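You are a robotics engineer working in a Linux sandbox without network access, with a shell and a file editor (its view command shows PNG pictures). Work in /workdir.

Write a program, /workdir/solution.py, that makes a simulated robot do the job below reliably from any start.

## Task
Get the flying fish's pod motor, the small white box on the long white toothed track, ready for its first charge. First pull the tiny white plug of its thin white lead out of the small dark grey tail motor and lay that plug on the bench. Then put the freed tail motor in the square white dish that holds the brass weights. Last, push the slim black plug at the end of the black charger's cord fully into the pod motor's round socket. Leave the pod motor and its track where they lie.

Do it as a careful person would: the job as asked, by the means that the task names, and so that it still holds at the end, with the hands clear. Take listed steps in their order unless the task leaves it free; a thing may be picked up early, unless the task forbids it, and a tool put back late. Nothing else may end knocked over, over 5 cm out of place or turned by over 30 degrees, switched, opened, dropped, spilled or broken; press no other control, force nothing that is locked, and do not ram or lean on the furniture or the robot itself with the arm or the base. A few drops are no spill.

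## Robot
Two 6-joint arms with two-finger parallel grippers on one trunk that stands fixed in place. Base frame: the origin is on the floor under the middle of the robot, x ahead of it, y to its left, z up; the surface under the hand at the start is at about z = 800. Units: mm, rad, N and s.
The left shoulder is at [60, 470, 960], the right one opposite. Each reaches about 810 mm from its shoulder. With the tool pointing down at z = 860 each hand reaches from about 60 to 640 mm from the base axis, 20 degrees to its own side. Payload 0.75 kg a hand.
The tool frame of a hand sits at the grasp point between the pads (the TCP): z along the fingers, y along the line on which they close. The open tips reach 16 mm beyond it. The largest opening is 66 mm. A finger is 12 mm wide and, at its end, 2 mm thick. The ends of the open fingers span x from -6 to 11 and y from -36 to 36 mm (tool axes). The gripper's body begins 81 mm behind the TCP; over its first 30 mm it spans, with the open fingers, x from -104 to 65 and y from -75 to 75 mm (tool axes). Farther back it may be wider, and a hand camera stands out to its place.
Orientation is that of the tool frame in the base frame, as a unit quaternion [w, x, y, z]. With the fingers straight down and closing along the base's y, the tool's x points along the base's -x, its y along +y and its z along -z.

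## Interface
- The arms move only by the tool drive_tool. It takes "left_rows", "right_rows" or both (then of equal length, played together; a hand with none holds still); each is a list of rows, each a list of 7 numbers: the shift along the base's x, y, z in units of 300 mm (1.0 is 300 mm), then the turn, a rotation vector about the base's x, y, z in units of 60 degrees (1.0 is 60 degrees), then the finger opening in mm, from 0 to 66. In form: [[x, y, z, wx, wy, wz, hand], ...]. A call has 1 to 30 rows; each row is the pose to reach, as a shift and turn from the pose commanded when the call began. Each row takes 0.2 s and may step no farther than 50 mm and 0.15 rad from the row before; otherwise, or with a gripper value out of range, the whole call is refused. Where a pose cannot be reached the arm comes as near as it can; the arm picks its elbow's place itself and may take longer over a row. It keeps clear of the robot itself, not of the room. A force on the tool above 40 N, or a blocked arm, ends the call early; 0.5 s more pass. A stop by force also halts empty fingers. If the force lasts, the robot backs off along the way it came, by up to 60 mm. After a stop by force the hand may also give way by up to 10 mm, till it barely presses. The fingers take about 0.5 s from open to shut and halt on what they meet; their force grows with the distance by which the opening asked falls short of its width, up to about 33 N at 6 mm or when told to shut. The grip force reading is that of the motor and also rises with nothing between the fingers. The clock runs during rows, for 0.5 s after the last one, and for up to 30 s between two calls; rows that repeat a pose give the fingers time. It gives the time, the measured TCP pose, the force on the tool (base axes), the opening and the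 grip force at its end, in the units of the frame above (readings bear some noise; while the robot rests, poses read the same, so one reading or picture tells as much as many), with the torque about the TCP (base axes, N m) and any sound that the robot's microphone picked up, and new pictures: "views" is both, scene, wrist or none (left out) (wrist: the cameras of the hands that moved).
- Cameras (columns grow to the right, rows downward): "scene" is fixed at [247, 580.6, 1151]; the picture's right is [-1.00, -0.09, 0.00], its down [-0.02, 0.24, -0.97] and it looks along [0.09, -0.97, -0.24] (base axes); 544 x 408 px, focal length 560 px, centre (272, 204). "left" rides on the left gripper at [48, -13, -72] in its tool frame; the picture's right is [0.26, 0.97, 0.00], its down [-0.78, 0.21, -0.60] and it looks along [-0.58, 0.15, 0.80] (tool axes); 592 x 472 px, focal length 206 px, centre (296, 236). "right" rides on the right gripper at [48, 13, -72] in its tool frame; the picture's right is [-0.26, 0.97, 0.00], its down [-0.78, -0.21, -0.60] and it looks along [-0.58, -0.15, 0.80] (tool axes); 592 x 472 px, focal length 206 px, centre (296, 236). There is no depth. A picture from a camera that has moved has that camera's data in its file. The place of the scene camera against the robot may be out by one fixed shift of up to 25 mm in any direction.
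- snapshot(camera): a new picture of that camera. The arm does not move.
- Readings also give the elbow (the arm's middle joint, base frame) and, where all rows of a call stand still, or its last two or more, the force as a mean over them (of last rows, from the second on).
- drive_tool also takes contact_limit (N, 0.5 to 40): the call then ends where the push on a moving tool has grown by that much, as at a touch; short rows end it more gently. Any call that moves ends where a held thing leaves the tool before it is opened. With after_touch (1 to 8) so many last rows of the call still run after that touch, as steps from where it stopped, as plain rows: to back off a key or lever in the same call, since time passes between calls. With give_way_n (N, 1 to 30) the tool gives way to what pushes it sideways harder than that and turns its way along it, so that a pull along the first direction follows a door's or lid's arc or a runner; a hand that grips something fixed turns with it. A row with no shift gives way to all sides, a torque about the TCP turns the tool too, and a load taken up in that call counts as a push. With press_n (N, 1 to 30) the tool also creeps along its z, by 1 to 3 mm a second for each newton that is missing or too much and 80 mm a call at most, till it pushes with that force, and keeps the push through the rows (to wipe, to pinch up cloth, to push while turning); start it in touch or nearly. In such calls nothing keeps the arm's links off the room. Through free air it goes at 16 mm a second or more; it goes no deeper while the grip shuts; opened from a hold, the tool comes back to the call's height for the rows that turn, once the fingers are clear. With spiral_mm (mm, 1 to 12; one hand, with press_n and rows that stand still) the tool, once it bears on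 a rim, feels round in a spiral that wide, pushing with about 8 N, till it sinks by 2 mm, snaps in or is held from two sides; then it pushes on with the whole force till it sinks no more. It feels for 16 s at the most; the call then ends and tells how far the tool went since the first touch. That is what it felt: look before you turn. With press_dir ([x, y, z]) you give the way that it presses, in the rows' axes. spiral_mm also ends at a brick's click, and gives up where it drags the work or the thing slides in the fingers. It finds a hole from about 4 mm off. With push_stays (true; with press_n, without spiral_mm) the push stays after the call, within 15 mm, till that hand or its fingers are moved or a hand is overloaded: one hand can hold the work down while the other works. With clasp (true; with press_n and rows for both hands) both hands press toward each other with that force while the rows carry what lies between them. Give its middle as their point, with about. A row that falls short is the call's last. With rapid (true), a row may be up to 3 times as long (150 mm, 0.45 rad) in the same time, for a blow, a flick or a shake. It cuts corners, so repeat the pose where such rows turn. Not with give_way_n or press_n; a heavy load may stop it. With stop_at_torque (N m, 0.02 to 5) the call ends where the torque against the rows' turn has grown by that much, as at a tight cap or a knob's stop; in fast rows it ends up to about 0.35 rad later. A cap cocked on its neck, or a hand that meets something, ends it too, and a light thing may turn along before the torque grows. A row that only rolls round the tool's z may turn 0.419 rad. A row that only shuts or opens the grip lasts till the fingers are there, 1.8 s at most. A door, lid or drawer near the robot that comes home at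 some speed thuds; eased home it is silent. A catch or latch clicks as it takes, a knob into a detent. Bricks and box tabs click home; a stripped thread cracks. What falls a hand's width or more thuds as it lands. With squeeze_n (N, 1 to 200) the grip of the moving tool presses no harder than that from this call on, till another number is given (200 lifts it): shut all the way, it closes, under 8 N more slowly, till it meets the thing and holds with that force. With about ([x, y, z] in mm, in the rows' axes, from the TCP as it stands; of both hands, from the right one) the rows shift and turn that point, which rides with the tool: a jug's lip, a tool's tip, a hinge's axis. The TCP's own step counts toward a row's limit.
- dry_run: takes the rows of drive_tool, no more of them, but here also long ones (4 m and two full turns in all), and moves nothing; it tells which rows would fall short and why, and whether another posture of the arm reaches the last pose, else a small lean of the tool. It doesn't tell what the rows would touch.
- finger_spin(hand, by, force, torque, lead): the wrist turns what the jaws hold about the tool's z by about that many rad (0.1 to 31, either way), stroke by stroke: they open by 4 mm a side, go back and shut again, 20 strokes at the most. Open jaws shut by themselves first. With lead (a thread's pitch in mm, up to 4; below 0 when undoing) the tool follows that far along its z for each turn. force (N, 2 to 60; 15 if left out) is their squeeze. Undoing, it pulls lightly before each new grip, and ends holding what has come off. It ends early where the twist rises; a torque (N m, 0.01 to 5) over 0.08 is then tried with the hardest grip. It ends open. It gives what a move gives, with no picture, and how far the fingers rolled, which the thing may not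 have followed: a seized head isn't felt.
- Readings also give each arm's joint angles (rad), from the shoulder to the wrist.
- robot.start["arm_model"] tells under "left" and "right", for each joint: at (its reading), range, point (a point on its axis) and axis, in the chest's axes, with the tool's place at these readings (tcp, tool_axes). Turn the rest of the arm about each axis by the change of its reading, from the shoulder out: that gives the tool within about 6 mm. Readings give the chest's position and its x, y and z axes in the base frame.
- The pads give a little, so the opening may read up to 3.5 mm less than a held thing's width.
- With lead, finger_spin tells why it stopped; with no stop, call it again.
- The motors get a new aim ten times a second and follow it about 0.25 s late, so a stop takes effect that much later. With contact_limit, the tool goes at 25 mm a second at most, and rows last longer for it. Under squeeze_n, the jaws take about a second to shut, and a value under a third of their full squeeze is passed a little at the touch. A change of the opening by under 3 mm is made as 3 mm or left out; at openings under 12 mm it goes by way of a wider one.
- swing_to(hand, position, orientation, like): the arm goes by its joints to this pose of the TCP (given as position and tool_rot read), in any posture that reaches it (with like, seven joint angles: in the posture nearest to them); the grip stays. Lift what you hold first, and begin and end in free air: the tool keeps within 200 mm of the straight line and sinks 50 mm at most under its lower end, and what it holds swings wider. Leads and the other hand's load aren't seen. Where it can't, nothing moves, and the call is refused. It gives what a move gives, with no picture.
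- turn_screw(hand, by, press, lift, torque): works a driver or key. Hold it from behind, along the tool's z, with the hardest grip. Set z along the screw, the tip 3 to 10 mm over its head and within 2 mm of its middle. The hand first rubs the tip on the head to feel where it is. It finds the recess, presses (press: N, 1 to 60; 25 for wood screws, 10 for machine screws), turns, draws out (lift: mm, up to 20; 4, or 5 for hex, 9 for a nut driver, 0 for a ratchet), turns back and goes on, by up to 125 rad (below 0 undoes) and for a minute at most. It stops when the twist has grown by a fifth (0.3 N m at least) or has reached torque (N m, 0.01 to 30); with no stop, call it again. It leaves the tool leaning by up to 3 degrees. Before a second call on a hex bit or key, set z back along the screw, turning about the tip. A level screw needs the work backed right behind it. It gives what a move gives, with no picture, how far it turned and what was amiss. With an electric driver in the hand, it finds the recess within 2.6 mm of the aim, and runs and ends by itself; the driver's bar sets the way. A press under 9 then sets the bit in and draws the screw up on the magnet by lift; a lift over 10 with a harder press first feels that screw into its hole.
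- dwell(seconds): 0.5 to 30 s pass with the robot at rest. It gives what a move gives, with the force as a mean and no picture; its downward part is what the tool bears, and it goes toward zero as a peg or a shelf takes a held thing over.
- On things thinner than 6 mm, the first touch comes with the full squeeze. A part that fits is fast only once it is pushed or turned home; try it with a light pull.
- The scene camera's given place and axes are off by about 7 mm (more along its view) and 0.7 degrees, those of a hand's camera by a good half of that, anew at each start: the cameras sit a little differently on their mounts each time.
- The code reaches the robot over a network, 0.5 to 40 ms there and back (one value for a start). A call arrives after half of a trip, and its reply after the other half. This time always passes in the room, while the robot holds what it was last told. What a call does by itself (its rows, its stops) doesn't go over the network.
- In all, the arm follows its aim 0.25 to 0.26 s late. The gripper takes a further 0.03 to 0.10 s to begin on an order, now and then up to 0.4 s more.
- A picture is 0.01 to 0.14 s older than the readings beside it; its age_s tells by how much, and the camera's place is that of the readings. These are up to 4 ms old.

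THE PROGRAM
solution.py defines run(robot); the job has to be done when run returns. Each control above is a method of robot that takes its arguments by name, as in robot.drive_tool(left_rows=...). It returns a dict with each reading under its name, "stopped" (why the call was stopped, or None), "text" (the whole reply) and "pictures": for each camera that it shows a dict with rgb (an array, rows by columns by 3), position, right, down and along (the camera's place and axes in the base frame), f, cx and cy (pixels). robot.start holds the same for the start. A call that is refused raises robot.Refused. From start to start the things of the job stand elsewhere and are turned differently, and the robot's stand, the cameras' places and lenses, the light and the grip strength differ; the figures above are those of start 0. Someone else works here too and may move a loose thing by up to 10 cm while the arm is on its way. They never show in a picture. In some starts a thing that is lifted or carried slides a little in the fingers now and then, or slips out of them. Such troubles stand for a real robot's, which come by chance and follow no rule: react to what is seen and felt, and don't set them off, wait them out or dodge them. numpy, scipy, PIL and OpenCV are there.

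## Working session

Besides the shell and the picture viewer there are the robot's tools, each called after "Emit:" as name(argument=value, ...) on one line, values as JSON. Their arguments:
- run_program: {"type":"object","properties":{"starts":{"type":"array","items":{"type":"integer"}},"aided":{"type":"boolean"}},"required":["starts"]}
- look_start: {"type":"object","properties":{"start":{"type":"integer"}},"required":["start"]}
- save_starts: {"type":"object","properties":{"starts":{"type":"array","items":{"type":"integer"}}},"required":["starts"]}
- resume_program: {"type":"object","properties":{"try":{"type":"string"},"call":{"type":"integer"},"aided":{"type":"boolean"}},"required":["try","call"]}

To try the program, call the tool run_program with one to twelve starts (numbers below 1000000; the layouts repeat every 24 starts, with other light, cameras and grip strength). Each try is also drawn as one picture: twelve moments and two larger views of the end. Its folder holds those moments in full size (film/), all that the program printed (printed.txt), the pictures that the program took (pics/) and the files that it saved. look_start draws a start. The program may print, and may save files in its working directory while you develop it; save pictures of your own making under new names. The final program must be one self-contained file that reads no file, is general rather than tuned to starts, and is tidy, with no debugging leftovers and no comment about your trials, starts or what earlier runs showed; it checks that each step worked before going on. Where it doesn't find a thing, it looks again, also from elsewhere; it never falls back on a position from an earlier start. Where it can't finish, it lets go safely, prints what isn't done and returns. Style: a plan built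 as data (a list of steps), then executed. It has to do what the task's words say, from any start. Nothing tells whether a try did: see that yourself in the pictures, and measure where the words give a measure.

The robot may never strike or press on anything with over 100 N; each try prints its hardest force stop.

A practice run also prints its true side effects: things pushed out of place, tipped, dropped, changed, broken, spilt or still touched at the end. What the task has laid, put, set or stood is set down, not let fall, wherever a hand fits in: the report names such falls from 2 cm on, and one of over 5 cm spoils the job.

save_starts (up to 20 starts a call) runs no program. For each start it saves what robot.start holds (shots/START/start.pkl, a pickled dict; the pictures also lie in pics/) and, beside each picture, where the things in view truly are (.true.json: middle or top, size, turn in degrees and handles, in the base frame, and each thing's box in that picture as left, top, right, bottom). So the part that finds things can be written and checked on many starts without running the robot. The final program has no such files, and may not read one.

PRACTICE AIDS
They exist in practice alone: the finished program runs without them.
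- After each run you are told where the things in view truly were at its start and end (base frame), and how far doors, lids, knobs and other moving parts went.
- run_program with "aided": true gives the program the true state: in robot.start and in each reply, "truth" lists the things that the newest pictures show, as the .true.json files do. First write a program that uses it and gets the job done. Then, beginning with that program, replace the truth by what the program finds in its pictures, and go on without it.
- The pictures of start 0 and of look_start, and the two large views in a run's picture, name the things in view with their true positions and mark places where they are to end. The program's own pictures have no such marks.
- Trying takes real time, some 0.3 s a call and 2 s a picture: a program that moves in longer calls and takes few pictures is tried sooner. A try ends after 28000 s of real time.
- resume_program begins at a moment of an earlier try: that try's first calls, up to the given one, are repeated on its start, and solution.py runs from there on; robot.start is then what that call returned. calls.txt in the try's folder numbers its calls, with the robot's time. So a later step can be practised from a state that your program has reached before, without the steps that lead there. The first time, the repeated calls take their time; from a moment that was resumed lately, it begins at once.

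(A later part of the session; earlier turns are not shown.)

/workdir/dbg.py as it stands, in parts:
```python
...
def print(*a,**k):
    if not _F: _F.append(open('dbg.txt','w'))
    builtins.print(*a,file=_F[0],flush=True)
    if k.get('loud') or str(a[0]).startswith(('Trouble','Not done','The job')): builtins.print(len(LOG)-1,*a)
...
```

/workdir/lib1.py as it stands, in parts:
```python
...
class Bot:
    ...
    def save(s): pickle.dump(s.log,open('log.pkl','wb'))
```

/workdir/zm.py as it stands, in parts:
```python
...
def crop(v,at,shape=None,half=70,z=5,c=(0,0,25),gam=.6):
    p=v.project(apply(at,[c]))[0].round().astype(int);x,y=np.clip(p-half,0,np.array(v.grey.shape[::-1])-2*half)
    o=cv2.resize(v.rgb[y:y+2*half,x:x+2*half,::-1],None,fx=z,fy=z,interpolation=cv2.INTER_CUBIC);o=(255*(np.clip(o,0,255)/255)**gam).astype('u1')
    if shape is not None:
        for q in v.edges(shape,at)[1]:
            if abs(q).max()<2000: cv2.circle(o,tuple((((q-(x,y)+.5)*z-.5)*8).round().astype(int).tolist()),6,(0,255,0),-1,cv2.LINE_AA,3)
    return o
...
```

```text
truly, at the end (base frame, mm): tail motor middle [469.0, 82.0, 817.0], turned -10.0 degrees; parts dish middle [495.0, 78.0, 811.0], turned 81.0 degrees; charger plug middle [344.0, -61.0, 830.0], turned 0.0 degrees; pod motor middle [355.0, -23.0, 823.0], turned 0.0 degrees; charger cord middle [344.0, -355.0, 805.0]; battery lid middle [496.0, 210.0, 829.0], turned to -0.0 degrees (shut 0.0, open 105.0); battery lid catch middle [493.0, 177.0, 832.0], slid to 0.0 (shut 0.0, open 7.0); pod power switch middle [348.0, -16.0, 843.0], slid to 0.0 (shut 0.0, open 6.0); rocker arm middle [469.0, 82.0, 844.0], turned to -0.0 degrees (shut 0.0, open 35.0); remote control middle [530.0, 210.0, 814.0], turned -90.0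 degrees; toothed track middle [351.0, -25.0, 802.0], slid to 0.3 (shut -130.0, open 140.0); climb key middle [559.0, 177.0, 829.0], slid to -0.0 (shut 0.0, open 2.0); brass ballast weight middle [498.0, 98.0, 811.0], turned 81.0 degrees; tail lead middle [523.0, -104.0, 803.0]; brass ballast weight middle [498.0, 73.0, 811.0], turned 81.0 degrees; brass ballast weight middle [512.0, 55.0, 811.0], turned 81.0 degrees
truly, parts that move: toothed track slides from -130 (shut) to 140 (open) mm: -0 at the start, -0 to 0.5 on the way, 0.3 at the end; rocker arm turns from 0 (shut) to 35 (open) degrees: 0 at the start, 0 to 0 on the way, -0 at the end; battery lid catch slides from 0 (shut) to 7 (open) mm: 0 at the start, 0 to 0 on the way, 0 at the end; battery lid turns from 0 (shut) to 105 (open) degrees: -0 at the start, -0 to -0 on the way, -0 at the end; dive key slides from 0 (shut) to 2 (open) mm: -0 at the start, -0 to -0 on the way, -0 at the end; climb key slides from 0 (shut) to 2 (open) mm: -0 at the start, -0 to -0 on the way, -0 at the end; tail right key slides from 0 (shut) to 2 (open) mm: -0 at the start, -0 to -0 on the way, -0 at the end; pod power switch slides from 0 (shut) to 6 (open) mm: 0 at the start, 0 to 0 on the way, 0 at the end
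The job is done.

start 76: the program ran to its end; ended at 362 s after 214 calls; force stops 0; side effects: none; picture: runs/033_start76/film.png
truly, at the start (base frame, mm): tail motor middle [490.0, -80.0, 813.0], turned 0.0 degrees; parts dish middle [460.0, 104.0, 811.0], turned 52.0 degrees; charger plug middle [370.0, -211.0, 805.0], turned 0.0 degrees; pod motor middle [354.0, 26.0, 823.0], turned 0.0 degrees; pod power switch middle [347.0, 34.0, 843.0], slid to 0.0 (shut 0.0, open 6.0); rocker arm middle [490.0, -80.0, 840.0], turned to -0.0 degrees (shut 0.0, open 35.0); charger cord middle [346.0, -349.0, 803.0]; toothed track middle [350.0, 25.0, 802.0], slid to -0.0 (shut -130.0, open 140.0); tail lead middle [520.0, -63.0, 804.0]; brass ballast weight middle [444.0, 116.0, 811.0], turned 52.0 degrees; battery charger middle [509.0, -397.0, 815.0], turned -2.0 degrees; brass ballast weight middle [464.0, 76.0, 811.0], turned 52.0 degrees; brass ballast weight middle [472.0, 120.0, 811.0], turned 52.0 degrees; battery lid catch middle [493.0, 227.0, 832.0], slid to 0.0 (shut 0.0, open 7.0); battery lid middle [496.0, 260.0, 829.0], turned to -0.0 degrees (shut 0.0, open 105.0); dive key middle [536.0, 227.0, 829.0], slid to -0.0 (shut 0.0, open 2.0)
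truly, at the end (base frame, mm): tail motor middle [481.0, 85.0, 817.0], turned -38.0 degrees; parts dish middle [461.0, 102.0, 811.0], turned 52.0 degrees; charger plug middle [346.0, -11.0, 830.0], turned 0.0 degrees; pod motor middle [357.0, 26.0, 823.0], turned 0.0 degrees; charger cord middle [346.0, -306.0, 805.0]; battery lid middle [496.0, 260.0, 829.0], turned to -0.0 degrees (shut 0.0, open 105.0); battery lid catch middle [493.0, 227.0, 832.0], slid to 0.0 (shut 0.0, open 7.0); brass ballast weight middle [445.0, 114.0, 811.0], turned 52.0 degrees; pod power switch middle [350.0, 33.0, 843.0], slid to 0.0 (shut 0.0, open 6.0); dive key middle [536.0, 227.0, 829.0], slid to -0.0 (shut 0.0, open 2.0); battery charger middle [509.0, -397.0, 815.0], turned -2.0 degrees; remote control middle [530.0, 260.0, 814.0], turned -90.0 degrees; brass ballast weight middle [474.0, 118.0, 811.0], turned 52.0 degrees; brass ballast weight middle [448.0, 88.0, 811.0], turned 52.0 degrees; rocker arm middle [481.0, 85.0, 844.0], turned to -0.0 degrees (shut 0.0, open 35.0); climb key middle [559.0, 227.0, 829.0], slid to -0.0 (shut 0.0, open 2.0)
truly, parts that move: pod power switch slides from 0 (shut) to 6 (open) mm: 0 at the start, 0 to 0 on the way, 0 at the end; rocker arm turns from 0 (shut) to 35 (open) degrees: -0 at the start, -0 to -0 on the way, -0 at the end; toothed track slides from -130 (shut) to 140 (open) mm: -0 at the start, -0 to -0 on the way, 0 at the end; battery lid catch slides from 0 (shut) to 7 (open) mm: 0 at the start, 0 to 0 on the way, 0 at the end; battery lid turns from 0 (shut) to 105 (open) degrees: -0 at the start, -0 to -0 on the way, -0 at the end; dive key slides from 0 (shut) to 2 (open) mm: -0 at the start, -0 to -0 on the way, -0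 at the end; climb key slides from 0 (shut) to 2 (open) mm: -0 at the start, -0 to -0 on the way, -0 at the end; remote power switch slides from 0 (shut) to 8 (open) mm: 0 at the start, 0 to 0 on the way, 0 at the end
The job is done.

start 77: the program ran to its end; ended at 380 s after 211 calls; force stops 0; side effects: none; picture: runs/033_start77/film.png
truly, at the start (base frame, mm): tail motor middle [490.0, -130.0, 813.0], turned 0.0 degrees; parts dish middle [595.0, 81.0, 811.0], turned -2.0 degrees; charger plug middle [370.0, -261.0, 805.0], turned 0.0 degrees; pod motor middle [354.0, -24.0, 823.0], turned 0.0 degrees; pod power switch middle [347.0, -16.0, 843.0], slid to 0.0 (shut 0.0, open 6.0); toothed track middle [350.0, -25.0, 802.0], slid to -0.0 (shut -130.0, open 140.0); battery lid catch middle [493.0, 177.0, 832.0], slid to 0.0 (shut 0.0, open 7.0); battery lid middle [496.0, 210.0, 829.0], turned to -0.0 degrees (shut 0.0, open 105.0); dive key middle [536.0, 177.0, 829.0], slid to -0.0 (shut 0.0, open 2.0); rocker arm middle [490.0, -130.0, 840.0], turned to 0.0 degrees (shut 0.0, open 35.0); climb key middle [559.0, 177.0, 829.0], slid to -0.0 (shut 0.0, open 2.0); brass ballast weight middle [574.0, 62.0, 811.0], turned -2.0 degrees; charger cord middle [346.0, -399.0, 803.0]; remote control middle [530.0, 210.0, 814.0], turned -90.0 degrees; tail right key middle [548.0, 231.0, 829.0], slid to -0.0 (shut 0.0, open 2.0); brass ballast weight middle [596.0, 101.0, 811.0], turned -2.0 degrees
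truly, at the end (base frame, mm): tail motor middle [596.0, 105.0, 817.0], turned 88.0 degrees; parts dish middle [596.0, 80.0, 811.0], turned -2.0 degrees; charger plug middle [345.0, -62.0, 830.0], turned -1.0 degrees; pod motor middle [356.0, -25.0, 823.0], turned -1.0 degrees; charger cord middle [344.0, -348.0, 805.0]; battery lid middle [496.0, 210.0, 829.0], turned to -0.0 degrees (shut 0.0, open 105.0); battery lid catch middle [493.0, 177.0, 832.0], slid to 0.0 (shut 0.0, open 7.0); tail left key middle [548.0, 253.0, 829.0], slid to -0.0 (shut 0.0, open 2.0); pod power switch middle [350.0, -18.0, 843.0], slid to 0.0 (shut 0.0, open 6.0); remote control middle [530.0, 210.0, 814.0], turned -90.0 degrees; dive key middle [536.0, 177.0, 829.0], slid to -0.0 (shut 0.0, open 2.0); toothed track middle [352.0, -26.0, 802.0], slid to 0.0 (shut -130.0, open 140.0); climb key middle [559.0, 177.0, 829.0], slid to -0.0 (shut 0.0, open 2.0); tail lead middle [531.0, -104.0, 803.0]; rocker arm middle [596.0, 105.0, 844.0], turned to 0.0 degrees (shut 0.0, open 35.0); instruction leaflet middle [590.0, 440.0, 800.0], its own corners [[478.0, 504.0, 800.0], [493.0, 354.0, 800.0], [702.0, 376.0, 800.0], [687.0, 526.0, 800.0]], 100% lying open
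truly, parts that move: pod power switch slides from 0 (shut) to 6 (open) mm: 0 at the start, 0 to 0 on the way, 0 at the end; toothed track slides from -130 (shut) to 140 (open) mm: -0 at the start, -0 to -0 on the way, 0 at the end; battery lid catch slides from 0 (shut) to 7 (open) mm: 0 at the start, 0 to 0 on the way, 0 at the end; battery lid turns from 0 (shut) to 105 (open) degrees: -0 at the start, -0 to -0 on the way, -0 at the end; dive key slides from 0 (shut) to 2 (open) mm: -0 at the start, -0 to -0 on the way, -0 at the end; rocker arm turns from 0 (shut) to 35 (open) degrees: 0 at the start, 0 to 0 on the way, 0 at the end; climb key slides from 0 (shut) to 2 (open) mm: -0 at the start, -0 to -0 on the way, -0 at the end; tail right key slides from 0 (shut) to 2 (open) mm: -0 at the start, -0 to -0 on the way, -0 at the end
The job is done.

start 78: the program ran to its end; ended at 365 s after 212 calls; force stops 0; side effects: none; picture: runs/033_start78/film.png
truly, at the start (base frame, mm): tail motor middle [490.0, -130.0, 813.0], turned 0.0 degrees; parts dish middle [488.0, 77.0, 811.0], turned 174.0 degrees; charger plug middle [370.0, -261.0, 805.0], turned 0.0 degrees; pod motor middle [354.0, -24.0, 823.0], turned 0.0 degrees; toothed track middle [350.0, -25.0, 802.0], slid to -0.0 (shut -130.0, open 140.0); brass ballast weight middle [468.0, 79.0, 811.0], turned 174.0 degrees; brass ballast weight middle [486.0, 57.0, 811.0], turned 174.0 degrees; brass ballast weight middle [510.0, 95.0, 811.0], turned 174.0 degrees; battery lid catch middle [493.0, 177.0, 832.0], slid to 0.0 (shut 0.0, open 7.0); rocker arm middle [490.0, -130.0, 840.0], turned to 0.0 degrees (shut 0.0, open 35.0); battery lid middle [496.0, 210.0, 829.0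], turned to -0.0 degrees (shut 0.0, open 105.0); dive key middle [536.0, 177.0, 829.0], slid to -0.0 (shut 0.0, open 2.0); climb key middle [559.0, 177.0, 829.0], slid to -0.0 (shut 0.0, open 2.0); tail lead middle [524.0, -111.0, 804.0]; remote control middle [530.0, 210.0, 814.0], turned -90.0 degrees; tail right key middle [548.0, 231.0, 829.0], slid to -0.0 (shut 0.0, open 2.0)
truly, at the end (base frame, mm): tail motor middle [464.0, 78.0, 817.0], turned -6.0 degrees; parts dish middle [489.0, 74.0, 811.0], turned 174.0 degrees; charger plug middle [345.0, -62.0, 830.0], turned 0.0 degrees; pod motor middle [356.0, -24.0, 823.0], turned 0.0 degrees; charger cord middle [344.0, -357.0, 805.0]; battery lid middle [496.0, 210.0, 829.0], turned to -0.0 degrees (shut 0.0, open 105.0); battery lid catch middle [493.0, 177.0, 832.0], slid to 0.0 (shut 0.0, open 7.0); pod power switch middle [349.0, -17.0, 843.0], slid to 0.0 (shut 0.0, open 6.0); rocker arm middle [464.0, 78.0, 844.0], turned to 0.0 degrees (shut 0.0, open 35.0); remote control middle [530.0, 210.0, 814.0], turned -90.0 degrees; dive key middle [536.0, 177.0, 829.0], slid to -0.0 (shut 0.0, open 2.0); toothed track middle [351.0, -26.0, 802.0], slid to 0.0 (shut -130.0, open 140.0); climb key middle [559.0, 177.0, 829.0], slid to -0.0 (shut 0.0, open 2.0); brass ballast weight middle [493.0, 77.0, 811.0], turned 174.0 degrees; tail lead middle [522.0, -104.0, 803.0]; brass ballast weight middle [487.0, 54.0, 811.0], turned 174.0 degrees
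truly, parts that move: toothed track slides from -130 (shut) to 140 (open) mm: -0 at the start, -0 to -0 on the way, 0 at the end; battery lid catch slides from 0 (shut) to 7 (open) mm: 0 at the start, 0 to 0 on the way, 0 at the end; rocker arm turns from 0 (shut) to 35 (open) degrees: 0 at the start, 0 to 0 on the way, 0 at the end; battery lid turns from 0 (shut) to 105 (open) degrees: -0 at the start, -0 to -0 on the way, -0 at the end; dive key slides from 0 (shut) to 2 (open) mm: -0 at the start, -0 to -0 on the way, -0 at the end; climb key slides from 0 (shut) to 2 (open) mm: -0 at the start, -0 to -0 on the way, -0 at the end; tail right key slides from 0 (shut) to 2 (open) mm: -0 at the start, -0 to -0 on the way, -0 at the end; pod power switch slides from 0 (shut) to 6 (open) mm: 0 at the start, 0 to 0 on the way, 0 at the end
The job is done.

start 79: the program ran to its end; ended at 396 s after 233 calls; force stops 0; side effects: none; picture: runs/033_start79/film.png
truly, at the start (base frame, mm): tail motor middle [490.0, -130.0, 813.0], turned 0.0 degrees; parts dish middle [457.0, 12.0, 811.0], turned 38.0 degrees; charger plug middle [370.0, -261.0, 805.0], turned 0.0 degrees; pod motor middle [354.0, -24.0, 823.0], turned 0.0 degrees; toothed track middle [350.0, -25.0, 802.0], slid to -0.0 (shut -130.0, open 140.0); brass ballast weight middle [445.0, 28.0, 811.0], turned 38.0 degrees; brass ballast weight middle [453.0, -16.0, 811.0], turned 38.0 degrees; brass ballast weight middle [473.0, 24.0, 811.0], turned 38.0 degrees; rocker arm middle [490.0, -130.0, 840.0], turned to -0.0 degrees (shut 0.0, open 35.0); battery lid catch middle [493.0, 177.0, 832.0], slid to 0.0 (shut 0.0, open 7.0); battery lid middle [496.0, 210.0, 829.0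], turned to -0.0 degrees (shut 0.0, open 105.0); dive key middle [536.0, 177.0, 829.0], slid to -0.0 (shut 0.0, open 2.0); tail lead middle [521.0, -114.0, 804.0]; charger cord middle [346.0, -399.0, 803.0]; climb key middle [559.0, 177.0, 829.0], slid to -0.0 (shut 0.0, open 2.0); remote control middle [530.0, 210.0, 814.0], turned -90.0 degrees
truly, at the end (base frame, mm): tail lead plug middle [483.0, -152.0, 803.0], turned 31.0 degrees; tail motor middle [439.0, -4.0, 817.0], turned 37.0 degrees; parts dish middle [458.0, 11.0, 811.0], turned 37.0 degrees; charger plug middle [346.0, -61.0, 830.0], turned 0.0 degrees; pod motor middle [356.0, -24.0, 823.0], turned 0.0 degrees; charger cord middle [344.0, -352.0, 805.0]; battery lid middle [496.0, 210.0, 829.0], turned to -0.0 degrees (shut 0.0, open 105.0); battery lid catch middle [493.0, 177.0, 832.0], slid to 0.0 (shut 0.0, open 7.0); pod power switch middle [349.0, -17.0, 843.0], slid to 0.0 (shut 0.0, open 6.0); remote control middle [530.0, 210.0, 814.0], turned -90.0 degrees; dive key middle [536.0, 177.0, 829.0], slid to -0.0 (shut 0.0, open 2.0); battery charger middle [509.0, -447.0, 815.0], turned -2.0 degrees; toothed track middle [352.0, -25.0, 802.0], slid to -0.0 (shut -130.0, open 140.0); climb key middle [559.0, 177.0, 829.0], slid to -0.0 (shut 0.0, open 2.0); rocker arm middle [439.0, -4.0, 844.0], turned to -0.0 degrees (shut 0.0, open 35.0); brass ballast weight middle [446.0, 27.0, 811.0], turned 37.0 degrees
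truly, parts that move: toothed track slides from -130 (shut) to 140 (open) mm: -0 at the start, -0.1 to -0 on the way, -0 at the end; rocker arm turns from 0 (shut) to 35 (open) degrees: -0 at the start, -0 to -0 on the way, -0 at the end; battery lid catch slides from 0 (shut) to 7 (open) mm: 0 at the start, 0 to 0 on the way, 0 at the end; battery lid turns from 0 (shut) to 105 (open) degrees: -0 at the start, -0 to -0 on the way, -0 at the end; dive key slides from 0 (shut) to 2 (open) mm: -0 at the start, -0 to -0 on the way, -0 at the end; climb key slides from 0 (shut) to 2 (open) mm: -0 at the start, -0 to -0 on the way, -0 at the end; remote power switch slides from 0 (shut) to 8 (open) mm: 0 at the start, 0 to 0 on the way, 0 at the end; pod power switch slides from 0 (shut) to 6 (open) mm: 0 at the start, 0 to 0 on the way, 0 at the end
The job is done.

start 80: the program ran to its end; ended at 356 s after 216 calls; force stops 0; side effects: none; picture: runs/033_start80/film.png
truly, at the start (base frame, mm): tail motor middle [490.0, -130.0, 813.0], turned 0.0 degrees; parts dish middle [498.0, 44.0, 811.0], turned -172.0 degrees; charger plug middle [370.0, -261.0, 805.0], turned 0.0 degrees; pod motor middle [354.0, -24.0, 823.0], turned 0.0 degrees; toothed track middle [350.0, -25.0, 802.0], slid to -0.0 (shut -130.0, open 140.0); brass ballast weight middle [478.0, 41.0, 811.0], turned -172.0 degrees; brass ballast weight middle [501.0, 24.0, 811.0], turned -172.0 degrees; battery lid catch middle [493.0, 177.0, 832.0], slid to 0.0 (shut 0.0, open 7.0); brass ballast weight middle [515.0, 66.0, 811.0], turned -172.0 degrees; rocker arm middle [490.0, -130.0, 840.0], turned to 0.0 degrees (shut 0.0, open 35.0); battery lid middle [496.0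, 210.0, 829.0], turned to -0.0 degrees (shut 0.0, open 105.0); dive key middle [536.0, 177.0, 829.0], slid to -0.0 (shut 0.0, open 2.0); tail lead middle [522.0, -113.0, 804.0]; climb key middle [559.0, 177.0, 829.0], slid to -0.0 (shut 0.0, open 2.0); remote control middle [530.0, 210.0, 814.0], turned -90.0 degrees; tail right key middle [548.0, 231.0, 829.0], slid to -0.0 (shut 0.0, open 2.0)
truly, at the end (base frame, mm): tail motor middle [473.0, 41.0, 817.0], turned 7.0 degrees; parts dish middle [498.0, 44.0, 811.0], turned -172.0 degrees; charger plug middle [346.0, -63.0, 830.0], turned -1.0 degrees; pod motor middle [357.0, -26.0, 823.0], turned -1.0 degrees; charger cord middle [344.0, -356.0, 805.0]; battery lid middle [496.0, 210.0, 829.0], turned to -0.0 degrees (shut 0.0, open 105.0); battery lid catch middle [493.0, 177.0, 832.0], slid to 0.0 (shut 0.0, open 7.0); pod power switch middle [350.0, -18.0, 843.0], slid to 0.0 (shut 0.0, open 6.0); remote control middle [530.0, 210.0, 814.0], turned -90.0 degrees; dive key middle [536.0, 177.0, 829.0], slid to -0.0 (shut 0.0, open 2.0); battery charger middle [509.0, -447.0, 815.0], turned -2.0 degrees; toothed track middle [353.0, -27.0, 802.0], slid to -0.0 (shut -130.0, open 140.0); climb key middle [559.0, 177.0, 829.0], slid to -0.0 (shut 0.0, open 2.0); rocker arm middle [473.0, 41.0, 844.0], turned to 0.0 degrees (shut 0.0, open 35.0); tail lead middle [527.0, -106.0, 803.0]; brass ballast weight middle [516.0, 66.0, 811.0], turned -172.0 degrees
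truly, parts that move: toothed track slides from -130 (shut) to 140 (open) mm: -0 at the start, -0 to -0 on the way, -0 at the end; battery lid catch slides from 0 (shut) to 7 (open) mm: 0 at the start, 0 to 0 on the way, 0 at the end; rocker arm turns from 0 (shut) to 35 (open) degrees: 0 at the start, 0 to 0 on the way, 0 at the end; battery lid turns from 0 (shut) to 105 (open) degrees: -0 at the start, -0 to -0 on the way, -0 at the end; dive key slides from 0 (shut) to 2 (open) mm: -0 at the start, -0 to -0 on the way, -0 at the end; climb key slides from 0 (shut) to 2 (open) mm: -0 at the start, -0 to -0 on the way, -0 at the end; tail right key slides from 0 (shut) to 2 (open) mm: -0 at the start, -0 to -0 on the way, -0 at the end; remote power switch slides from 0 (shut) to 8 (open) mm: 0 at the start, 0 to 0 on the way, 0 at the end
The job is done.

start 81: the program ran to its end; ended at 364 s after 209 calls; force stops 0; side effects: none; picture: runs/033_start81/film.png
truly, at the start (base frame, mm): tail motor middle [490.0, -130.0, 813.0], turned 0.0 degrees; parts dish middle [475.0, 63.0, 811.0], turned 164.0 degrees; charger plug middle [370.0, -261.0, 805.0], turned 0.0 degrees; pod motor middle [354.0, -24.0, 823.0], turned 0.0 degrees; pod power switch middle [347.0, -16.0, 843.0], slid to 0.0 (shut 0.0, open 6.0); brass ballast weight middle [456.0, 68.0, 811.0], turned 164.0 degrees; toothed track middle [350.0, -25.0, 802.0], slid to -0.0 (shut -130.0, open 140.0); brass ballast weight middle [470.0, 44.0, 811.0], turned 164.0 degrees; battery lid catch middle [493.0, 177.0, 832.0], slid to 0.0 (shut 0.0, open 7.0); brass ballast weight middle [500.0, 77.0, 811.0], turned 164.0 degrees; battery lid middle [496.0, 210.0, 829.0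], turned to -0.0 degrees (shut 0.0, open 105.0); dive key middle [536.0, 177.0, 829.0], slid to -0.0 (shut 0.0, open 2.0); climb key middle [559.0, 177.0, 829.0], slid to -0.0 (shut 0.0, open 2.0); charger cord middle [346.0, -399.0, 803.0]; remote control middle [530.0, 210.0, 814.0], turned -90.0 degrees; rocker arm middle [490.0, -130.0, 840.0], turned to -0.0 degrees (shut 0.0, open 35.0)
truly, at the end (base frame, mm): tail motor middle [448.0, 69.0, 817.0], turned -15.0 degrees; parts dish middle [473.0, 63.0, 811.0], turned 165.0 degrees; charger plug middle [348.0, -61.0, 830.0], turned 1.0 degrees; pod motor middle [358.0, -23.0, 823.0], turned 0.0 degrees; charger cord middle [346.0, -356.0, 805.0]; battery lid middle [496.0, 210.0, 829.0], turned to -0.0 degrees (shut 0.0, open 105.0); battery lid catch middle [493.0, 177.0, 832.0], slid to 0.0 (shut 0.0, open 7.0); rocker arm middle [448.0, 69.0, 844.0], turned to 0.0 degrees (shut 0.0, open 35.0); pod power switch middle [351.0, -16.0, 843.0], slid to 0.0 (shut 0.0, open 6.0); remote control middle [530.0, 210.0, 814.0], turned -90.0 degrees; dive key middle [536.0, 177.0, 829.0], slid to -0.0 (shut 0.0, open 2.0); battery charger middle [509.0, -447.0, 815.0], turned -2.0 degrees; toothed track middle [354.0, -25.0, 802.0], slid to 0.0 (shut -130.0, open 140.0); climb key middle [559.0, 177.0, 829.0], slid to -0.0 (shut 0.0, open 2.0); brass ballast weight middle [476.0, 64.0, 811.0], turned 165.0 degrees; tail lead middle [520.0, -102.0, 803.0]
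truly, parts that move: pod power switch slides from 0 (shut) to 6 (open) mm: 0 at the start, 0 to 0 on the way, 0 at the end; toothed track slides from -130 (shut) to 140 (open) mm: -0 at the start, -0 to -0 on the way, 0 at the end; battery lid catch slides from 0 (shut) to 7 (open) mm: 0 at the start, 0 to 0 on the way, 0 at the end; battery lid turns from 0 (shut) to 105 (open) degrees: -0 at the start, -0 to -0 on the way, -0 at the end; dive key slides from 0 (shut) to 2 (open) mm: -0 at the start, -0 to -0 on the way, -0 at the end; climb key slides from 0 (shut) to 2 (open) mm: -0 at the start, -0 to -0 on the way, -0 at the end; rocker arm turns from 0 (shut) to 35 (open) degrees: -0 at the start, -0 to -0 on the way, 0 at the end; remote power switch slides from 0 (shut) to 8 (open) mm: 0 at the start, 0 to 0 on the way, 0 at the end
The job is done.

start 82: the program ran to its end; ended at 376 s after 230 calls; force stops 0; side effects: none; picture: runs/033_start82/film.png
truly, at the start (base frame, mm): tail motor middle [490.0, -130.0, 813.0], turned 0.0 degrees; parts dish middle [477.0, 54.0, 811.0], turned -163.0 degrees; charger plug middle [370.0, -261.0, 805.0], turned 0.0 degrees; pod motor middle [354.0, -24.0, 823.0], turned 0.0 degrees; toothed track middle [350.0, -25.0, 802.0], slid to -0.0 (shut -130.0, open 140.0); brass ballast weight middle [458.0, 48.0, 811.0], turned -163.0 degrees; brass ballast weight middle [483.0, 35.0, 811.0], turned -163.0 degrees; brass ballast weight middle [490.0, 79.0, 811.0], turned -163.0 degrees; rocker arm middle [490.0, -130.0, 840.0], turned to -0.0 degrees (shut 0.0, open 35.0); battery lid catch middle [493.0, 177.0, 832.0], slid to 0.0 (shut 0.0, open 7.0); battery lid middle [496.0,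 210.0, 829.0], turned to -0.0 degrees (shut 0.0, open 105.0); dive key middle [536.0, 177.0, 829.0], slid to -0.0 (shut 0.0, open 2.0); tail lead middle [520.0, -113.0, 804.0]; climb key middle [559.0, 177.0, 829.0], slid to -0.0 (shut 0.0, open 2.0); remote control middle [530.0, 210.0, 814.0], turned -90.0 degrees; charger cord middle [346.0, -399.0, 803.0]
truly, at the end (base frame, mm): tail lead plug middle [478.0, -141.0, 803.0], turned 7.0 degrees; tail motor middle [455.0, 45.0, 817.0], turned 18.0 degrees; parts dish middle [479.0, 51.0, 811.0], turned -162.0 degrees; charger plug middle [349.0, -60.0, 830.0], turned 1.0 degrees; pod motor middle [359.0, -22.0, 823.0], turned 0.0 degrees; charger cord middle [346.0, -355.0, 805.0]; battery lid middle [496.0, 210.0, 829.0], turned to -0.0 degrees (shut 0.0, open 105.0); battery lid catch middle [493.0, 177.0, 832.0], slid to 0.0 (shut 0.0, open 7.0); remote control middle [530.0, 210.0, 814.0], turned -90.0 degrees; pod power switch middle [352.0, -15.0, 843.0], slid to 0.0 (shut 0.0, open 6.0); rocker arm middle [455.0, 45.0, 844.0], turned to -0.0 degrees (shut 0.0, open 35.0); toothed track middle [355.0, -24.0, 802.0], slid to -0.0 (shut -130.0, open 140.0); brass ballast weight middle [492.0, 76.0, 811.0], turned -162.0 degrees; brass ballast weight middle [481.0, 55.0, 811.0], turned -162.0 degrees; tail lead middle [520.0, -106.0, 803.0]; brass ballast weight middle [485.0, 32.0, 811.0], turned -162.0 degrees
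truly, parts that move: toothed track slides from -130 (shut) to 140 (open) mm: -0 at the start, -0 to -0 on the way, -0 at the end; rocker arm turns from 0 (shut) to 35 (open) degrees: -0 at the start, -0 to -0 on the way, -0 at the end; battery lid catch slides from 0 (shut) to 7 (open) mm: 0 at the start, 0 to 0 on the way, 0 at the end; battery lid turns from 0 (shut) to 105 (open) degrees: -0 at the start, -0 to -0 on the way, -0 at the end; dive key slides from 0 (shut) to 2 (open) mm: -0 at the start, -0 to -0 on the way, -0 at the end; climb key slides from 0 (shut) to 2 (open) mm: -0 at the start, -0 to -0 on the way, -0 at the end; pod power switch slides from 0 (shut) to 6 (open) mm: 0 at the start, 0 to 0 on the way, 0 at the end; remote power switch slides from 0 (shut) to 8 (open) mm: 0 at the start, 0 to 0 on the way, 0 at the end
The job is done.

start 83: the program ran to its end; ended at 376 s after 217 calls; force stops 0; side effects: none; picture: runs/033_start83/film.png
truly, at the start (base frame, mm): tail lead plug middle [490.0, -169.0, 817.0], turned 0.0 degrees; tail motor middle [490.0, -130.0, 813.0], turned 0.0 degrees; parts dish middle [555.0, 72.0, 811.0], turned -1.0 degrees; charger plug middle [370.0, -261.0, 805.0], turned 0.0 degrees; pod motor middle [354.0, -24.0, 823.0], turned 0.0 degrees; pod power switch middle [347.0, -16.0, 843.0], slid to 0.0 (shut 0.0, open 6.0); toothed track middle [350.0, -25.0, 802.0], slid to -0.0 (shut -130.0, open 140.0); charger cord middle [346.0, -399.0, 803.0]; battery charger middle [509.0, -447.0, 815.0], turned -2.0 degrees; rocker arm middle [490.0, -130.0, 840.0], turned to -0.0 degrees (shut 0.0, open 35.0); battery lid catch middle [493.0, 177.0, 832.0], slid to 0.0 (shut 0.0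, open 7.0); brass ballast weight middle [535.0, 52.0, 811.0], turned -1.0 degrees; battery lid middle [496.0, 210.0, 829.0], turned to -0.0 degrees (shut 0.0, open 105.0); dive key middle [536.0, 177.0, 829.0], slid to -0.0 (shut 0.0, open 2.0); brass ballast weight middle [555.0, 92.0, 811.0], turned -1.0 degrees; tail lead middle [520.0, -113.0, 804.0]
truly, at the end (base frame, mm): tail motor middle [531.0, 72.0, 817.0], turned -1.0 degrees; parts dish middle [557.0, 71.0, 811.0], turned -1.0 degrees; charger plug middle [345.0, -57.0, 830.0], turned 0.0 degrees; pod motor middle [356.0, -20.0, 823.0], turned 0.0 degrees; charger cord middle [347.0, -355.0, 805.0]; battery lid middle [496.0, 210.0, 829.0], turned to -0.0 degrees (shut 0.0, open 105.0); battery lid catch middle [493.0, 177.0, 832.0], slid to 0.0 (shut 0.0, open 7.0); remote power switch middle [527.0, 214.0, 831.0], slid to 0.0 (shut 0.0, open 8.0); tail left key middle [548.0, 253.0, 829.0], slid to -0.0 (shut 0.0, open 2.0); tail right key middle [548.0, 231.0, 829.0], slid to -0.0 (shut 0.0, open 2.0); remote control middle [530.0, 210.0, 814.0], turned -90.0 degrees; dive key middle [536.0, 177.0, 829.0], slid to -0.0 (shut 0.0, open 2.0); pod power switch middle [349.0, -12.0, 843.0], slid to 0.0 (shut 0.0, open 6.0); battery charger middle [509.0, -447.0, 815.0], turned -2.0 degrees; channel switch middle [560.0, 206.0, 831.0], slid to 8.0 (shut 0.0, open 8.0); toothed track middle [352.0, -21.0, 802.0], slid to 0.0 (shut -130.0, open 140.0)
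truly, parts that move: pod power switch slides from 0 (shut) to 6 (open) mm: 0 at the start, 0 to 0 on the way, 0 at the end; toothed track slides from -130 (shut) to 140 (open) mm: -0 at the start, -0 to -0 on the way, 0 at the end; rocker arm turns from 0 (shut) to 35 (open) degrees: -0 at the start, -0 to -0 on the way, -0 at the end; battery lid catch slides from 0 (shut) to 7 (open) mm: 0 at the start, 0 to 0 on the way, 0 at the end; battery lid turns from 0 (shut) to 105 (open) degrees: -0 at the start, -0 to -0 on the way, -0 at the end; dive key slides from 0 (shut) to 2 (open) mm: -0 at the start, -0 to -0 on the way, -0 at the end; climb key slides from 0 (shut) to 2 (open) mm: -0 at the start, -0 to -0 on the way, -0 at the end; remote power switch slides from 0 (shut) to 8 (open) mm: 0 at the start, 0 to 0 on the way, 0 at the end
The job is done.
```

```bash
cd /workdir && ls runs/033_start80 runs/033_start80/film; ls runs/033_start80/pics | tail -8; cat runs/03[23]_start*/printed.txt | sort | uniq -c; cmp core.py solution.py && echo same
```

```text
runs/033_start80:
calls.txt
film
film.png
pics
printed.txt
solution.py

runs/033_start80/film:
00_0s.png
01_37s.png
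02_62s.png
03_78s.png
04_97s.png
05_117s.png
06_150s.png
07_176s.png
08_212s.png
09_248s.png
10_316s.png
11_356s.png
229_left.json
229_left.png
231_right.json
231_right.png
232_left.json
232_left.png
247_right.json
247_right.png
     24 The job is done.
same
```

```bash
cd /workdir && sed -n 1,420p solution.py
```

```text
"""Unplug the tail motor, put it in the dish and plug the charger into the pod motor.

The hand cameras match small solid models to the edges in their pictures. A Kalman filter turns
these matches into the poses of the things and into the errors of the arms' joint readings.
Lengths are in mm and angles in rad; a pose is a 4 x 4 matrix, a twist is (turn, shift).
"""
import collections
import contextlib
import itertools

import cv2
import numpy as np
from numpy.lib.stride_tricks import sliding_window_view
from numpy.linalg import inv, norm
from scipy.ndimage import map_coordinates
from scipy.spatial import ConvexHull
from scipy.spatial.transform import Rotation

BENCH = 800.0
DEG = np.pi / 180
UP = np.array([0.0, 0.0, 1.0])


class Trouble(Exception):
    """A step did not work out."""


class Stopped(Trouble):
    """The robot has ended a move early."""


class Blocked(Trouble):
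    """A hand has come up against something."""


class Lost(Trouble):
    """A thing is not to be seen."""

    def __init__(self, thing):
        super().__init__(f"the {thing.name} is not to be seen")
        self.thing = thing


# ---------------------------------------------------------------- geometry

def pose(turn=(0, 0, 0), at=(0, 0, 0)):
    """Poses from rotation vectors and places; leading axes broadcast."""
    turn, at = np.broadcast_arrays(np.asarray(turn, float), np.asarray(at, float))
    result = np.zeros(turn.shape[:-1] + (4, 4))
    rotations = Rotation.from_rotvec(turn.reshape(-1, 3).copy()).as_matrix()
    result[..., :3, :3] = rotations.reshape(turn.shape + (3,))
    result[..., :3, 3] = at
    result[..., 3, 3] = 1
    return result


def shift(x=0.0, y=0.0, z=0.0):
    return pose(at=(x, y, z))


def upright(x, y, z, yaw):
    x, y, z, yaw = np.broadcast_arrays(x, y, z, yaw)
    return pose(yaw[..., None] * UP, np.stack([x, y, z], -1))


def place(poses):
    return poses[..., :3, 3]


def yaw_of(poses):
    return np.arctan2(poses[..., 1, 0], poses[..., 0, 0])


def level(at, z):
    return upright(*place(at)[:2], z, yaw_of(at))


def turn_of(poses):
    rotations = Rotation.from_matrix(poses[..., :3, :3].reshape(-1, 3, 3))
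    return rotations.as_rotvec().reshape(poses.shape[:-2] + (3,))


def twist_of(poses):
    return np.concatenate([turn_of(poses), place(poses)], -1)


def nudged(poses, twist):
    return poses @ pose(twist[..., :3], twist[..., 3:])


def apply(poses, points):
    return np.asarray(points) @ np.swapaxes(poses[..., :3, :3], -1, -2) + place(poses)[..., None, :]


def wrap(angle):
    return (angle + np.pi) % (2 * np.pi) - np.pi


def spread(turns, shifts):
    """Covariance of a twist from deviations in degrees and mm."""
    return np.diag(np.r_[np.ones(3) * turns * DEG, np.ones(3) * shifts] ** 2)


def grid(*axes):
    return [values.ravel() for values in np.meshgrid(*axes, indexing="ij")]


# ---------------------------------------------------------------- shapes

DARK, PLAIN, BRIGHT, UNSEEN = -1, 0, 1, None


def box(xs, ys, zs, rounding=0.0):
    signs = np.array(list(itertools.product((-1, 1), repeat=3)))
    corners = np.array(list(itertools.product(xs, ys, zs)), float)
    if not rounding:
        return corners
    fan = (signs[1:] + 1) / norm(signs[1:] + 1, axis=1)[:, None]
    return (corners[:, None] + rounding * signs[:, None] * (fan - 1)).reshape(-1, 3)


def rod(axis, centre, ends, radii, sides=20):
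    angles = np.arange(sides) * 2 * np.pi / sides
    circle = np.c_[np.cos(angles), np.sin(angles)]
    return np.vstack([np.insert(centre + radius * circle, axis, end, axis=1)
                      for end, radius in zip(ends, np.ones(2) * radii)])


def rounded_sheet(half, radius, height):
    arc = np.linspace(0, np.pi / 2, 5)
    corner = np.c_[half - radius * (1 - np.cos(arc)), half - radius * (1 - np.sin(arc)), [height] * 5]
    return np.vstack([corner * (x, y, z) for x in (1, -1) for y in (1, -1) for z in (1, 0.999)])


def about(half):
    return -half, half


class Shape:
    """Convex parts, each with its tone against its surroundings, sampled along their edges.

    A slim thing has few edges across its length; they count crosswise times as much as the others.
    """

    def __init__(self, parts, step=1.5, creases=True, keep=None, crosswise=1.0):
        self.parts = [points for points, _ in parts]
        self.faces, rows = [], []
        for index, (points, tone) in enumerate(parts):
            hull = ConvexHull(points)
            normals = hull.equations[:, :3]
            self.faces.append(np.unique(hull.equations.round(4), axis=0))
            for face, corner in itertools.product(range(len(normals)), range(3)):
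                other = hull.neighbors[face, corner]
                if tone is UNSEEN or other < face or normals[face] @ normals[other] > 0.9995:
                    continue
                start, end = points[np.delete(hull.simplices[face], corner)]
                count = max(1, round(norm(end - start) / step))
                for share in (np.arange(count) + 0.5) / count:
                    rows.append([*start + share * (end - start), *(end - start) / count,
                                 *normals[face], *normals[other], index, tone])
        rows = np.array([row for row in rows if keep is None or keep(*row[:3])])
        self.point, self.along, self.side_a, self.side_b = np.split(rows[:, :12], 4, axis=1)
        self.part, self.tone = rows[:, 12:].astype(int).T
        self.crease = creases & (np.sum(self.side_a * self.side_b, 1) < 0.6)
        self.middle = self.point.mean(0)
        lengthwise = np.abs(self.along[:, 1]) > 0.8 * norm(self.along, axis=1)
        self.importance = np.where(lengthwise, 1, crosswise) / np.sqrt(crosswise)

    def reversed(self, at):
        """The pose turned end for end about the middle of the first part."""
        middle = self.parts[0].mean(0)
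        return at @ shift(*middle) @ pose(np.pi * UP) @ shift(*-middle)

    def edges_seen(self, eye):
        """Indices of the edge samples that show from this point, and which of them are outlines."""
        sight = self.point - eye
        reach = norm(sight, axis=1)
        facing_a, facing_b = (-np.sum(sight * side, 1) / reach for side in (self.side_a, self.side_b))
        outline = facing_a * facing_b < 0
        seen = np.flatnonzero(outline | self.crease & (np.minimum(facing_a, facing_b) > 0.1))
        for index, faces in enumerate(self.faces):
            rate = sight[seen] @ faces[:, :3].T + 1e-9
            cut = -(faces[:, :3] @ eye + faces[:, 3] + 0.05) / rate
            enters = np.where(rate < 0, cut, -np.inf).max(1)
            leaves = np.where(rate > 0, cut, np.inf).min(1)
            seen = seen[(enters >= np.minimum(leaves, 1)) | (self.part[seen] == index)]
        return seen, outline[seen]


# Each thing's frame lies on the surface under it, with y along its length.
CAN_HEIGHT, GEARBOX_WIDTH, MOTOR_FOOT = 16.5, 21.6, (16.0, 38.0)
MOTOR_PARTS = [
    (box(about(GEARBOX_WIDTH / 2), about(13.85), (4.4, 26), 3.2), PLAIN),
    (box(about(10.6), about(16.9), (2, 4.4)), PLAIN),
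    (box(about(16), (-38, -12.8), (0, 2)), PLAIN),
    (box(about(16), (12.8, 38), (0, 2)), PLAIN),
    (rod(1, (0, CAN_HEIGHT), (-28.5, -13.85), 4.3), PLAIN),
    (rod(1, (0, CAN_HEIGHT), (-33.9, -28.5), 6.35), PLAIN),
    (box(about(3.4), about(5.6), (26, 42.2)), PLAIN),
    (box(about(2.8), about(40.1), (42.2, 44.6)), PLAIN),
    (rod(2, (0, 36.7), (44.6, 58.4), 1.7, 8), PLAIN),
    (rod(2, (0, -36.7), (44.6, 58.4), 1.7, 8), PLAIN)]
LEAD_PLUG_PARTS = [
    (box(about(3.1), (-42.3, -33.9), (14.7, 18.3)), BRIGHT),
    (box(about(3.6), (-43.5, -42.2), (14.3, 18.7)), BRIGHT)]

SOCKET = np.array([-6.7, -24.8, 28.7])
POD_PARTS = [
    (box((-15.2, 14.6), (SOCKET[1], 20.7), (19.5, 38.4)), BRIGHT),
    (box((-15.2, 14.6), (-18, 20.7), (6, 19.5)), UNSEEN),
    (box(about(12), about(27), (2, 13)), UNSEEN),
    (rod(1, SOCKET[::2], SOCKET[1] + np.array([-0.1, 0]), 3.2), DARK),
    (box((-5.5, -0.9), (6.6, 9.9), (38.4, 44.2)), DARK),
    (box(about(11.1), about(170), (0, 0.3)), BRIGHT)]

PLUG_RADIUS, PLUG_SHOULDER, PLUG_TIP = 4.5, 11.7, 20.7
PLUG_PARTS = [
    (rod(1, (0, PLUG_RADIUS), (-9.1, PLUG_SHOULDER), PLUG_RADIUS), DARK),
    (rod(1, (0, PLUG_RADIUS), (PLUG_SHOULDER, PLUG_TIP), 1.4), BRIGHT),
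    (rod(1, (0, PLUG_RADIUS), (-18.8, -9.1), (3.3, 4.25)), DARK)]

DISH_FLOOR, DISH_RIM, DISH_INSIDE = 4.0, 22.0, 45.5
DISH_PARTS = [(rounded_sheet(50, 10.8, DISH_RIM), BRIGHT), (rounded_sheet(47, 8, DISH_RIM), DARK)]
WEIGHT_RADIUS, WEIGHT_HEIGHT = 5.5, 14.0


def on_pod_outline(x, y, z):
    """Leaves out the cut ends of the track and the seam between the two halves of the box."""
    return abs(y) < 169 and not (abs(z - 19.5) < 0.1 and y > -20)


SHAPES = {
    "plugged motor": Shape(MOTOR_PARTS + LEAD_PLUG_PARTS, crosswise=6),
    "motor": Shape(MOTOR_PARTS, crosswise=6),
    "pod": Shape(POD_PARTS, keep=on_pod_outline),
    "plug": Shape(PLUG_PARTS, step=1.0),
    "dish": Shape(DISH_PARTS, step=2.5, creases=False)}
# A held plug's barrel also shows against the white pod, where it is not the brighter of the two.
HELD_SHAPES = {**SHAPES, "plug": Shape([*PLUG_PARTS[::2], (PLUG_PARTS[1][0], PLAIN)], step=1.0)}
SEATED_PLUG = Shape(PLUG_PARTS[::2], step=1.0)

# The hand in its tool frame; a finger's y counts outward from its pad.
TIP = np.array([3.8, 0.0, 15.0])
FINGER_END = np.vstack([box((-1.15, 8.8), (0, 1.6), [15]), box((-16.75, 18.05), (4.15, 20.8), [-30])])
KNUCKLE = np.vstack([box((-17, 23), (4, 24), (-27, -30)), box(about(30), (4, 34), (-56, -81))])
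HAND_BODY = [box(about(22), about(75), (-81, -112)), box((43, 67), about(30), (-65, -89)),
             box((-108, -22), about(24), (-108, -150)), box(about(36), about(36), (-112, -200))]


def pair(points, opening):
    return [(points + (0, opening / 2, 0)) * (1, side, 1) for side in (1, -1)]


def hand_parts(opening):
    return pair(FINGER_END, opening) + pair(KNUCKLE, opening) + HAND_BODY


# ---------------------------------------------------------------- pictures

def sample(image, pixels):
    return map_coordinates(image, [pixels[..., 1], pixels[..., 0]], order=1)


class View:
    """One picture of a hand camera. Poses given to it are in the camera's frame."""

    DIRECTIONS = 16
    BORDER = 64

    def __init__(self, picture):
        self.rgb = picture["rgb"].astype(np.float32)
        self.focal = picture["f"]
        self.centre = np.array([picture["cx"], picture["cy"]]) - 0.5
        self.grey = self.rgb.mean(2)
        self.fine = self.slopes(0.8)
        self.coarse = self.direction_maps()
        self.cover([])

    def slopes(self, blur):
        """Gradients of brightness and of tint, relative to the brightness around."""
        around = 2 * (cv2.GaussianBlur(self.grey, (0, 0), 6) + 15)
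        tint = self.rgb @ np.float32([1.5, -0.9, -0.6])
        layers = cv2.GaussianBlur(self.grey, (0, 0), blur), cv2.GaussianBlur(tint, (0, 0), blur + 0.4)
        return [cv2.Sobel(layer, -1, dx, 1 - dx, ksize=1) / around for layer in layers for dx in (1, 0)]

    @staticmethod
    def strength(slopes, normal, tone):
        """How clearly an edge with this outward normal and tone shows in these gradients."""
        parts = []
        for dx, dy in (slopes[:2], slopes[2:]):
            across = dx * normal[..., 0] + dy * normal[..., 1]
            parts.append(across * across * across / (dx * dx + dy * dy + 1e-9))
        either_way = np.sqrt(parts[0] ** 2 + parts[1] ** 2)
        return np.where(tone == PLAIN, either_way, np.maximum(-tone * parts[0], 0))

    def direction_maps(self):
        """Widened edge strength for each direction: first for toned edges, then for plain ones."""
        slopes, maps = self.slopes(1.0), []
        for tone, full in ((BRIGHT, 0.12), (PLAIN, 0.05)):
            layers = []
            for angle in np.arange(self.DIRECTIONS) * 2 * np.pi / self.DIRECTIONS:
                found = self.strength(slopes, np.float32([np.cos(angle), np.sin(angle)]), tone)
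                found = cv2.dilate(np.minimum(found / full, 1), np.ones((2, 2)), anchor=(0, 0))
                layers.append(cv2.filter2D(found, -1, np.full((2, 2), 0.25), anchor=(1, 1)))
            maps += list(layers - 0.7 * cv2.blur(np.mean(layers, 0), (5, 5)))
        maps = 100 * np.array(maps)
        maps[self.DIRECTIONS:, self.white_areas()] = 0
        return maps.astype(np.int8)

    def white_areas(self):
        """Broad bright patches and their borders, whose many edges would pass for any plain shape."""
        bright = cv2.medianBlur(self.grey.astype(np.uint8), 7) > 1.7 * np.median(self.grey[:160])
        return cv2.dilate(bright.astype(np.uint8), np.ones((7, 7))) > 0

    def project(self, points):
        return points[..., :2] / np.maximum(points[..., 2:], 3) * self.focal + self.centre

    def cover(self, parts):
        """Marks what these convex parts hide."""
        free = np.zeros(self.grey.shape, np.uint8)
        free[1:-1, 1:-1] = 1
        for points in parts:
            if points[:, 2].max() > 3:
                cv2.fillConvexPoly(free, cv2.convexHull(self.project(points).round().astype(np.int32)), 0)
        self.free = cv2.erode(free, np.ones((5, 5))).astype(np.float32)
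        self.padded = None

    def edges(self, shape, at):
        """The shape's edge samples: points, pixels, outward normals, tones and weights."""
        seen, outline = shape.edges_seen(place(inv(at)))
        points = apply(at, shape.point[seen])
        pixels = self.project(points)
        run = self.project(apply(at, shape.point[seen] + shape.along[seen])) - pixels
        length = norm(run, axis=1) + 1e-9
        outward = self.project(points + (shape.side_a + shape.side_b)[seen] @ at[:3, :3].T / 10) - pixels
        normals = run[:, ::-1] * (1, -1) / length[:, None]
        normals *= np.sign(np.sum(normals * outward, 1))[:, None]
        weights = np.minimum(length, 3) * shape.importance[seen] * (points[:, 2] > 20)
        return shape.point[seen], pixels, normals, shape.tone[seen] * outline, weights

    def pixel_rates(self, at, points):
        """How the pixels of these points of a thing move with a twist of the thing."""
        there = apply(at, points)
        rates = np.concatenate([np.tile(np.eye(2), (len(there), 1, 1)),
                                -(there[:, :2] / there[:, 2:])[..., None]], 2)
        rates = rates * (self.focal / there[:, 2, None, None]) @ at[:3, :3]
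        return np.concatenate([np.cross(points[:, None], rates), rates], 2)

    def slide(self, shape, at, window):
        """Scores of the shape's central edges for all shifts of up to window pixels."""
        points, pixels, normals, tones, weights = self.edges(shape, at)
        spots = pixels.round().astype(int) + self.BORDER - window
        limit = np.array(self.grey.shape[::-1]) + 2 * (self.BORDER - window)
        weights = weights * (norm(points, axis=1) < 70)
        usable = weights * np.all((spots >= 0) & (spots < limit), 1)
        if usable.sum() < 20:
            return np.zeros((2 * window + 1,) * 2)
        if self.padded is None:
            self.padded = np.pad(self.coarse * (self.free > 0), [(0, 0)] + [(self.BORDER,) * 2] * 2)
        picks = np.searchsorted(np.cumsum(usable), np.linspace(0.002, 0.998, 150) * usable.sum())
        angles = np.arctan2(normals[:, 1], normals[:, 0]) + np.pi * (tones == DARK)
        layers = np.round(angles * self.DIRECTIONS / (2 * np.pi)).astype(int) % self.DIRECTIONS
        layers += self.DIRECTIONS * (tones == PLAIN)
        windows = sliding_window_view(self.padded, (2 * window + 1,) * 2, axis=(1, 2))
        total = windows[layers[picks], spots[picks, 1], spots[picks, 0]].sum(0, dtype=np.int16)
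        return total * (usable.sum() / weights.sum() / (100 * len(picks)))

    def nearest_edges(self, pixels, normals, tones, radius):
        """For each sample, the distance along its normal to the best edge, and that edge's strength."""
        steps = np.arange(-radius - 0.5, radius + 0.6, 0.5)
        line = pixels[:, None] + steps[:, None] * normals[:, None]
        found = self.strength([sample(s, line) for s in self.fine], normals[:, None], tones[:, None])
        before, middle, after = found[:, :-2], found[:, 1:-1], found[:, 2:]
        merit = np.minimum(middle, 0.06 + 0.15 * middle) * np.exp(-(steps[1:-1] / radius) ** 2)
        merit *= (middle >= before) & (middle > after)
        best = np.arange(len(pixels)), merit.argmax(1)
        bend = np.minimum(before[best] - 2 * middle[best] + after[best], -1e-9)
        distance = steps[best[1] + 1] + np.clip((before[best] - after[best]) / bend / 4, -0.5, 0.5)
        return distance, middle[best] * (merit[best] > 0)

    def refine(self, shape, at, guess, doubt):
        """Draws the shape onto the edges; gives a Match, or None if too little of it shows."""
        for radius in (5, 4, 3, 2.5, 2, 1.5, 1.5):
            edges = self.edges(shape, at)
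            shows = (sample(self.free, edges[1]) > 0.99) & (edges[4] > 0)
            points, pixels, normals, tones, weights = (values[shows] for values in edges)
            if weights.sum() < 25:
                return None
            distance, strength = self.nearest_edges(pixels, normals, tones, radius)
            clear = np.minimum(strength / np.where(tones == PLAIN, 0.04, 0.08), 1)
            rates = np.einsum("pi,pij->pj", normals, self.pixel_rates(at, points))
            pull, step = inv(doubt) @ twist_of(inv(at) @ guess), np.zeros(6)
            for _ in range(3):
                trust = 0.3 * weights * clear / (1 + (3 * (distance - rates @ step) / radius) ** 2)
                information = rates.T * trust @ rates
                step = np.linalg.solve(information + inv(doubt), rates.T * trust @ distance + pull)
            at = nudged(at, step)
        hit = weights * clear * np.exp(-(distance - rates @ step) ** 2)
        central = norm(edges[0], axis=1) < 70
        off = twist_of(inv(guess) @ at)
        return Match(at, information, hit[central[shows]].sum(), weights[central[shows]].sum(),
                     edges[4][central].sum(), off @ inv(doubt) @ off)

    def share_shown(self, shape, at):
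        points, pixels, _, _, weights = self.edges(shape, at)
        weights = weights * (norm(points, axis=1) < 70)
        return weights @ sample(self.free, pixels) / max(weights.sum(), 1)

    def candidates(self, shape, trials, doubt):
        """The trial poses, each slid to where it fits best within this covariance; best first."""
        ranked = []
        for at in trials:
            rates = self.pixel_rates(at, shape.middle[None])[0]
            scatter = rates @ doubt @ rates.T + 4 * np.eye(2)
            window = int(min(3.5 * np.sqrt(scatter.diagonal().max()), 40))
            scores = self.slide(shape, at, window)
            best = np.array(np.unravel_index(scores.argmax(), scores.shape))[::-1] - window
            ranked.append((scores.max(), nudged(at, doubt @ rates.T @ inv(scatter) @ best)))
        return [at for score, at in sorted(ranked, key=lambda entry: -entry[0]) if score > 0]
```

```bash
cd /workdir && mkdir -p v && python3 - <<'E'
from PIL import Image, ImageDraw
import glob
for name,run in (('a','032'),('b','033')):
    ds=sorted(glob.glob(f'runs/{run}_start*'))
    W,H=480,330
    sheet=Image.new('RGB',(W*3,H*4))
    for i,d in enumerate(ds):
        f=sorted(glob.glob(d+'/film/*.png'))[-1]
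        im=Image.open(f).convert('RGB')
        w,h=im.size
        c=im.crop((0,int(h*0.42),int(w*0.66),h)).resize((W,H),Image.LANCZOS)
        ImageDraw.Draw(c).text((3,3),d[-2:],fill='yellow')
        sheet.paste(c,((i%3)*W,(i//3)*H))
    sheet.save(f'v/end_{name}.png')
print(im.size)
E
```

```text
(640, 400)
```

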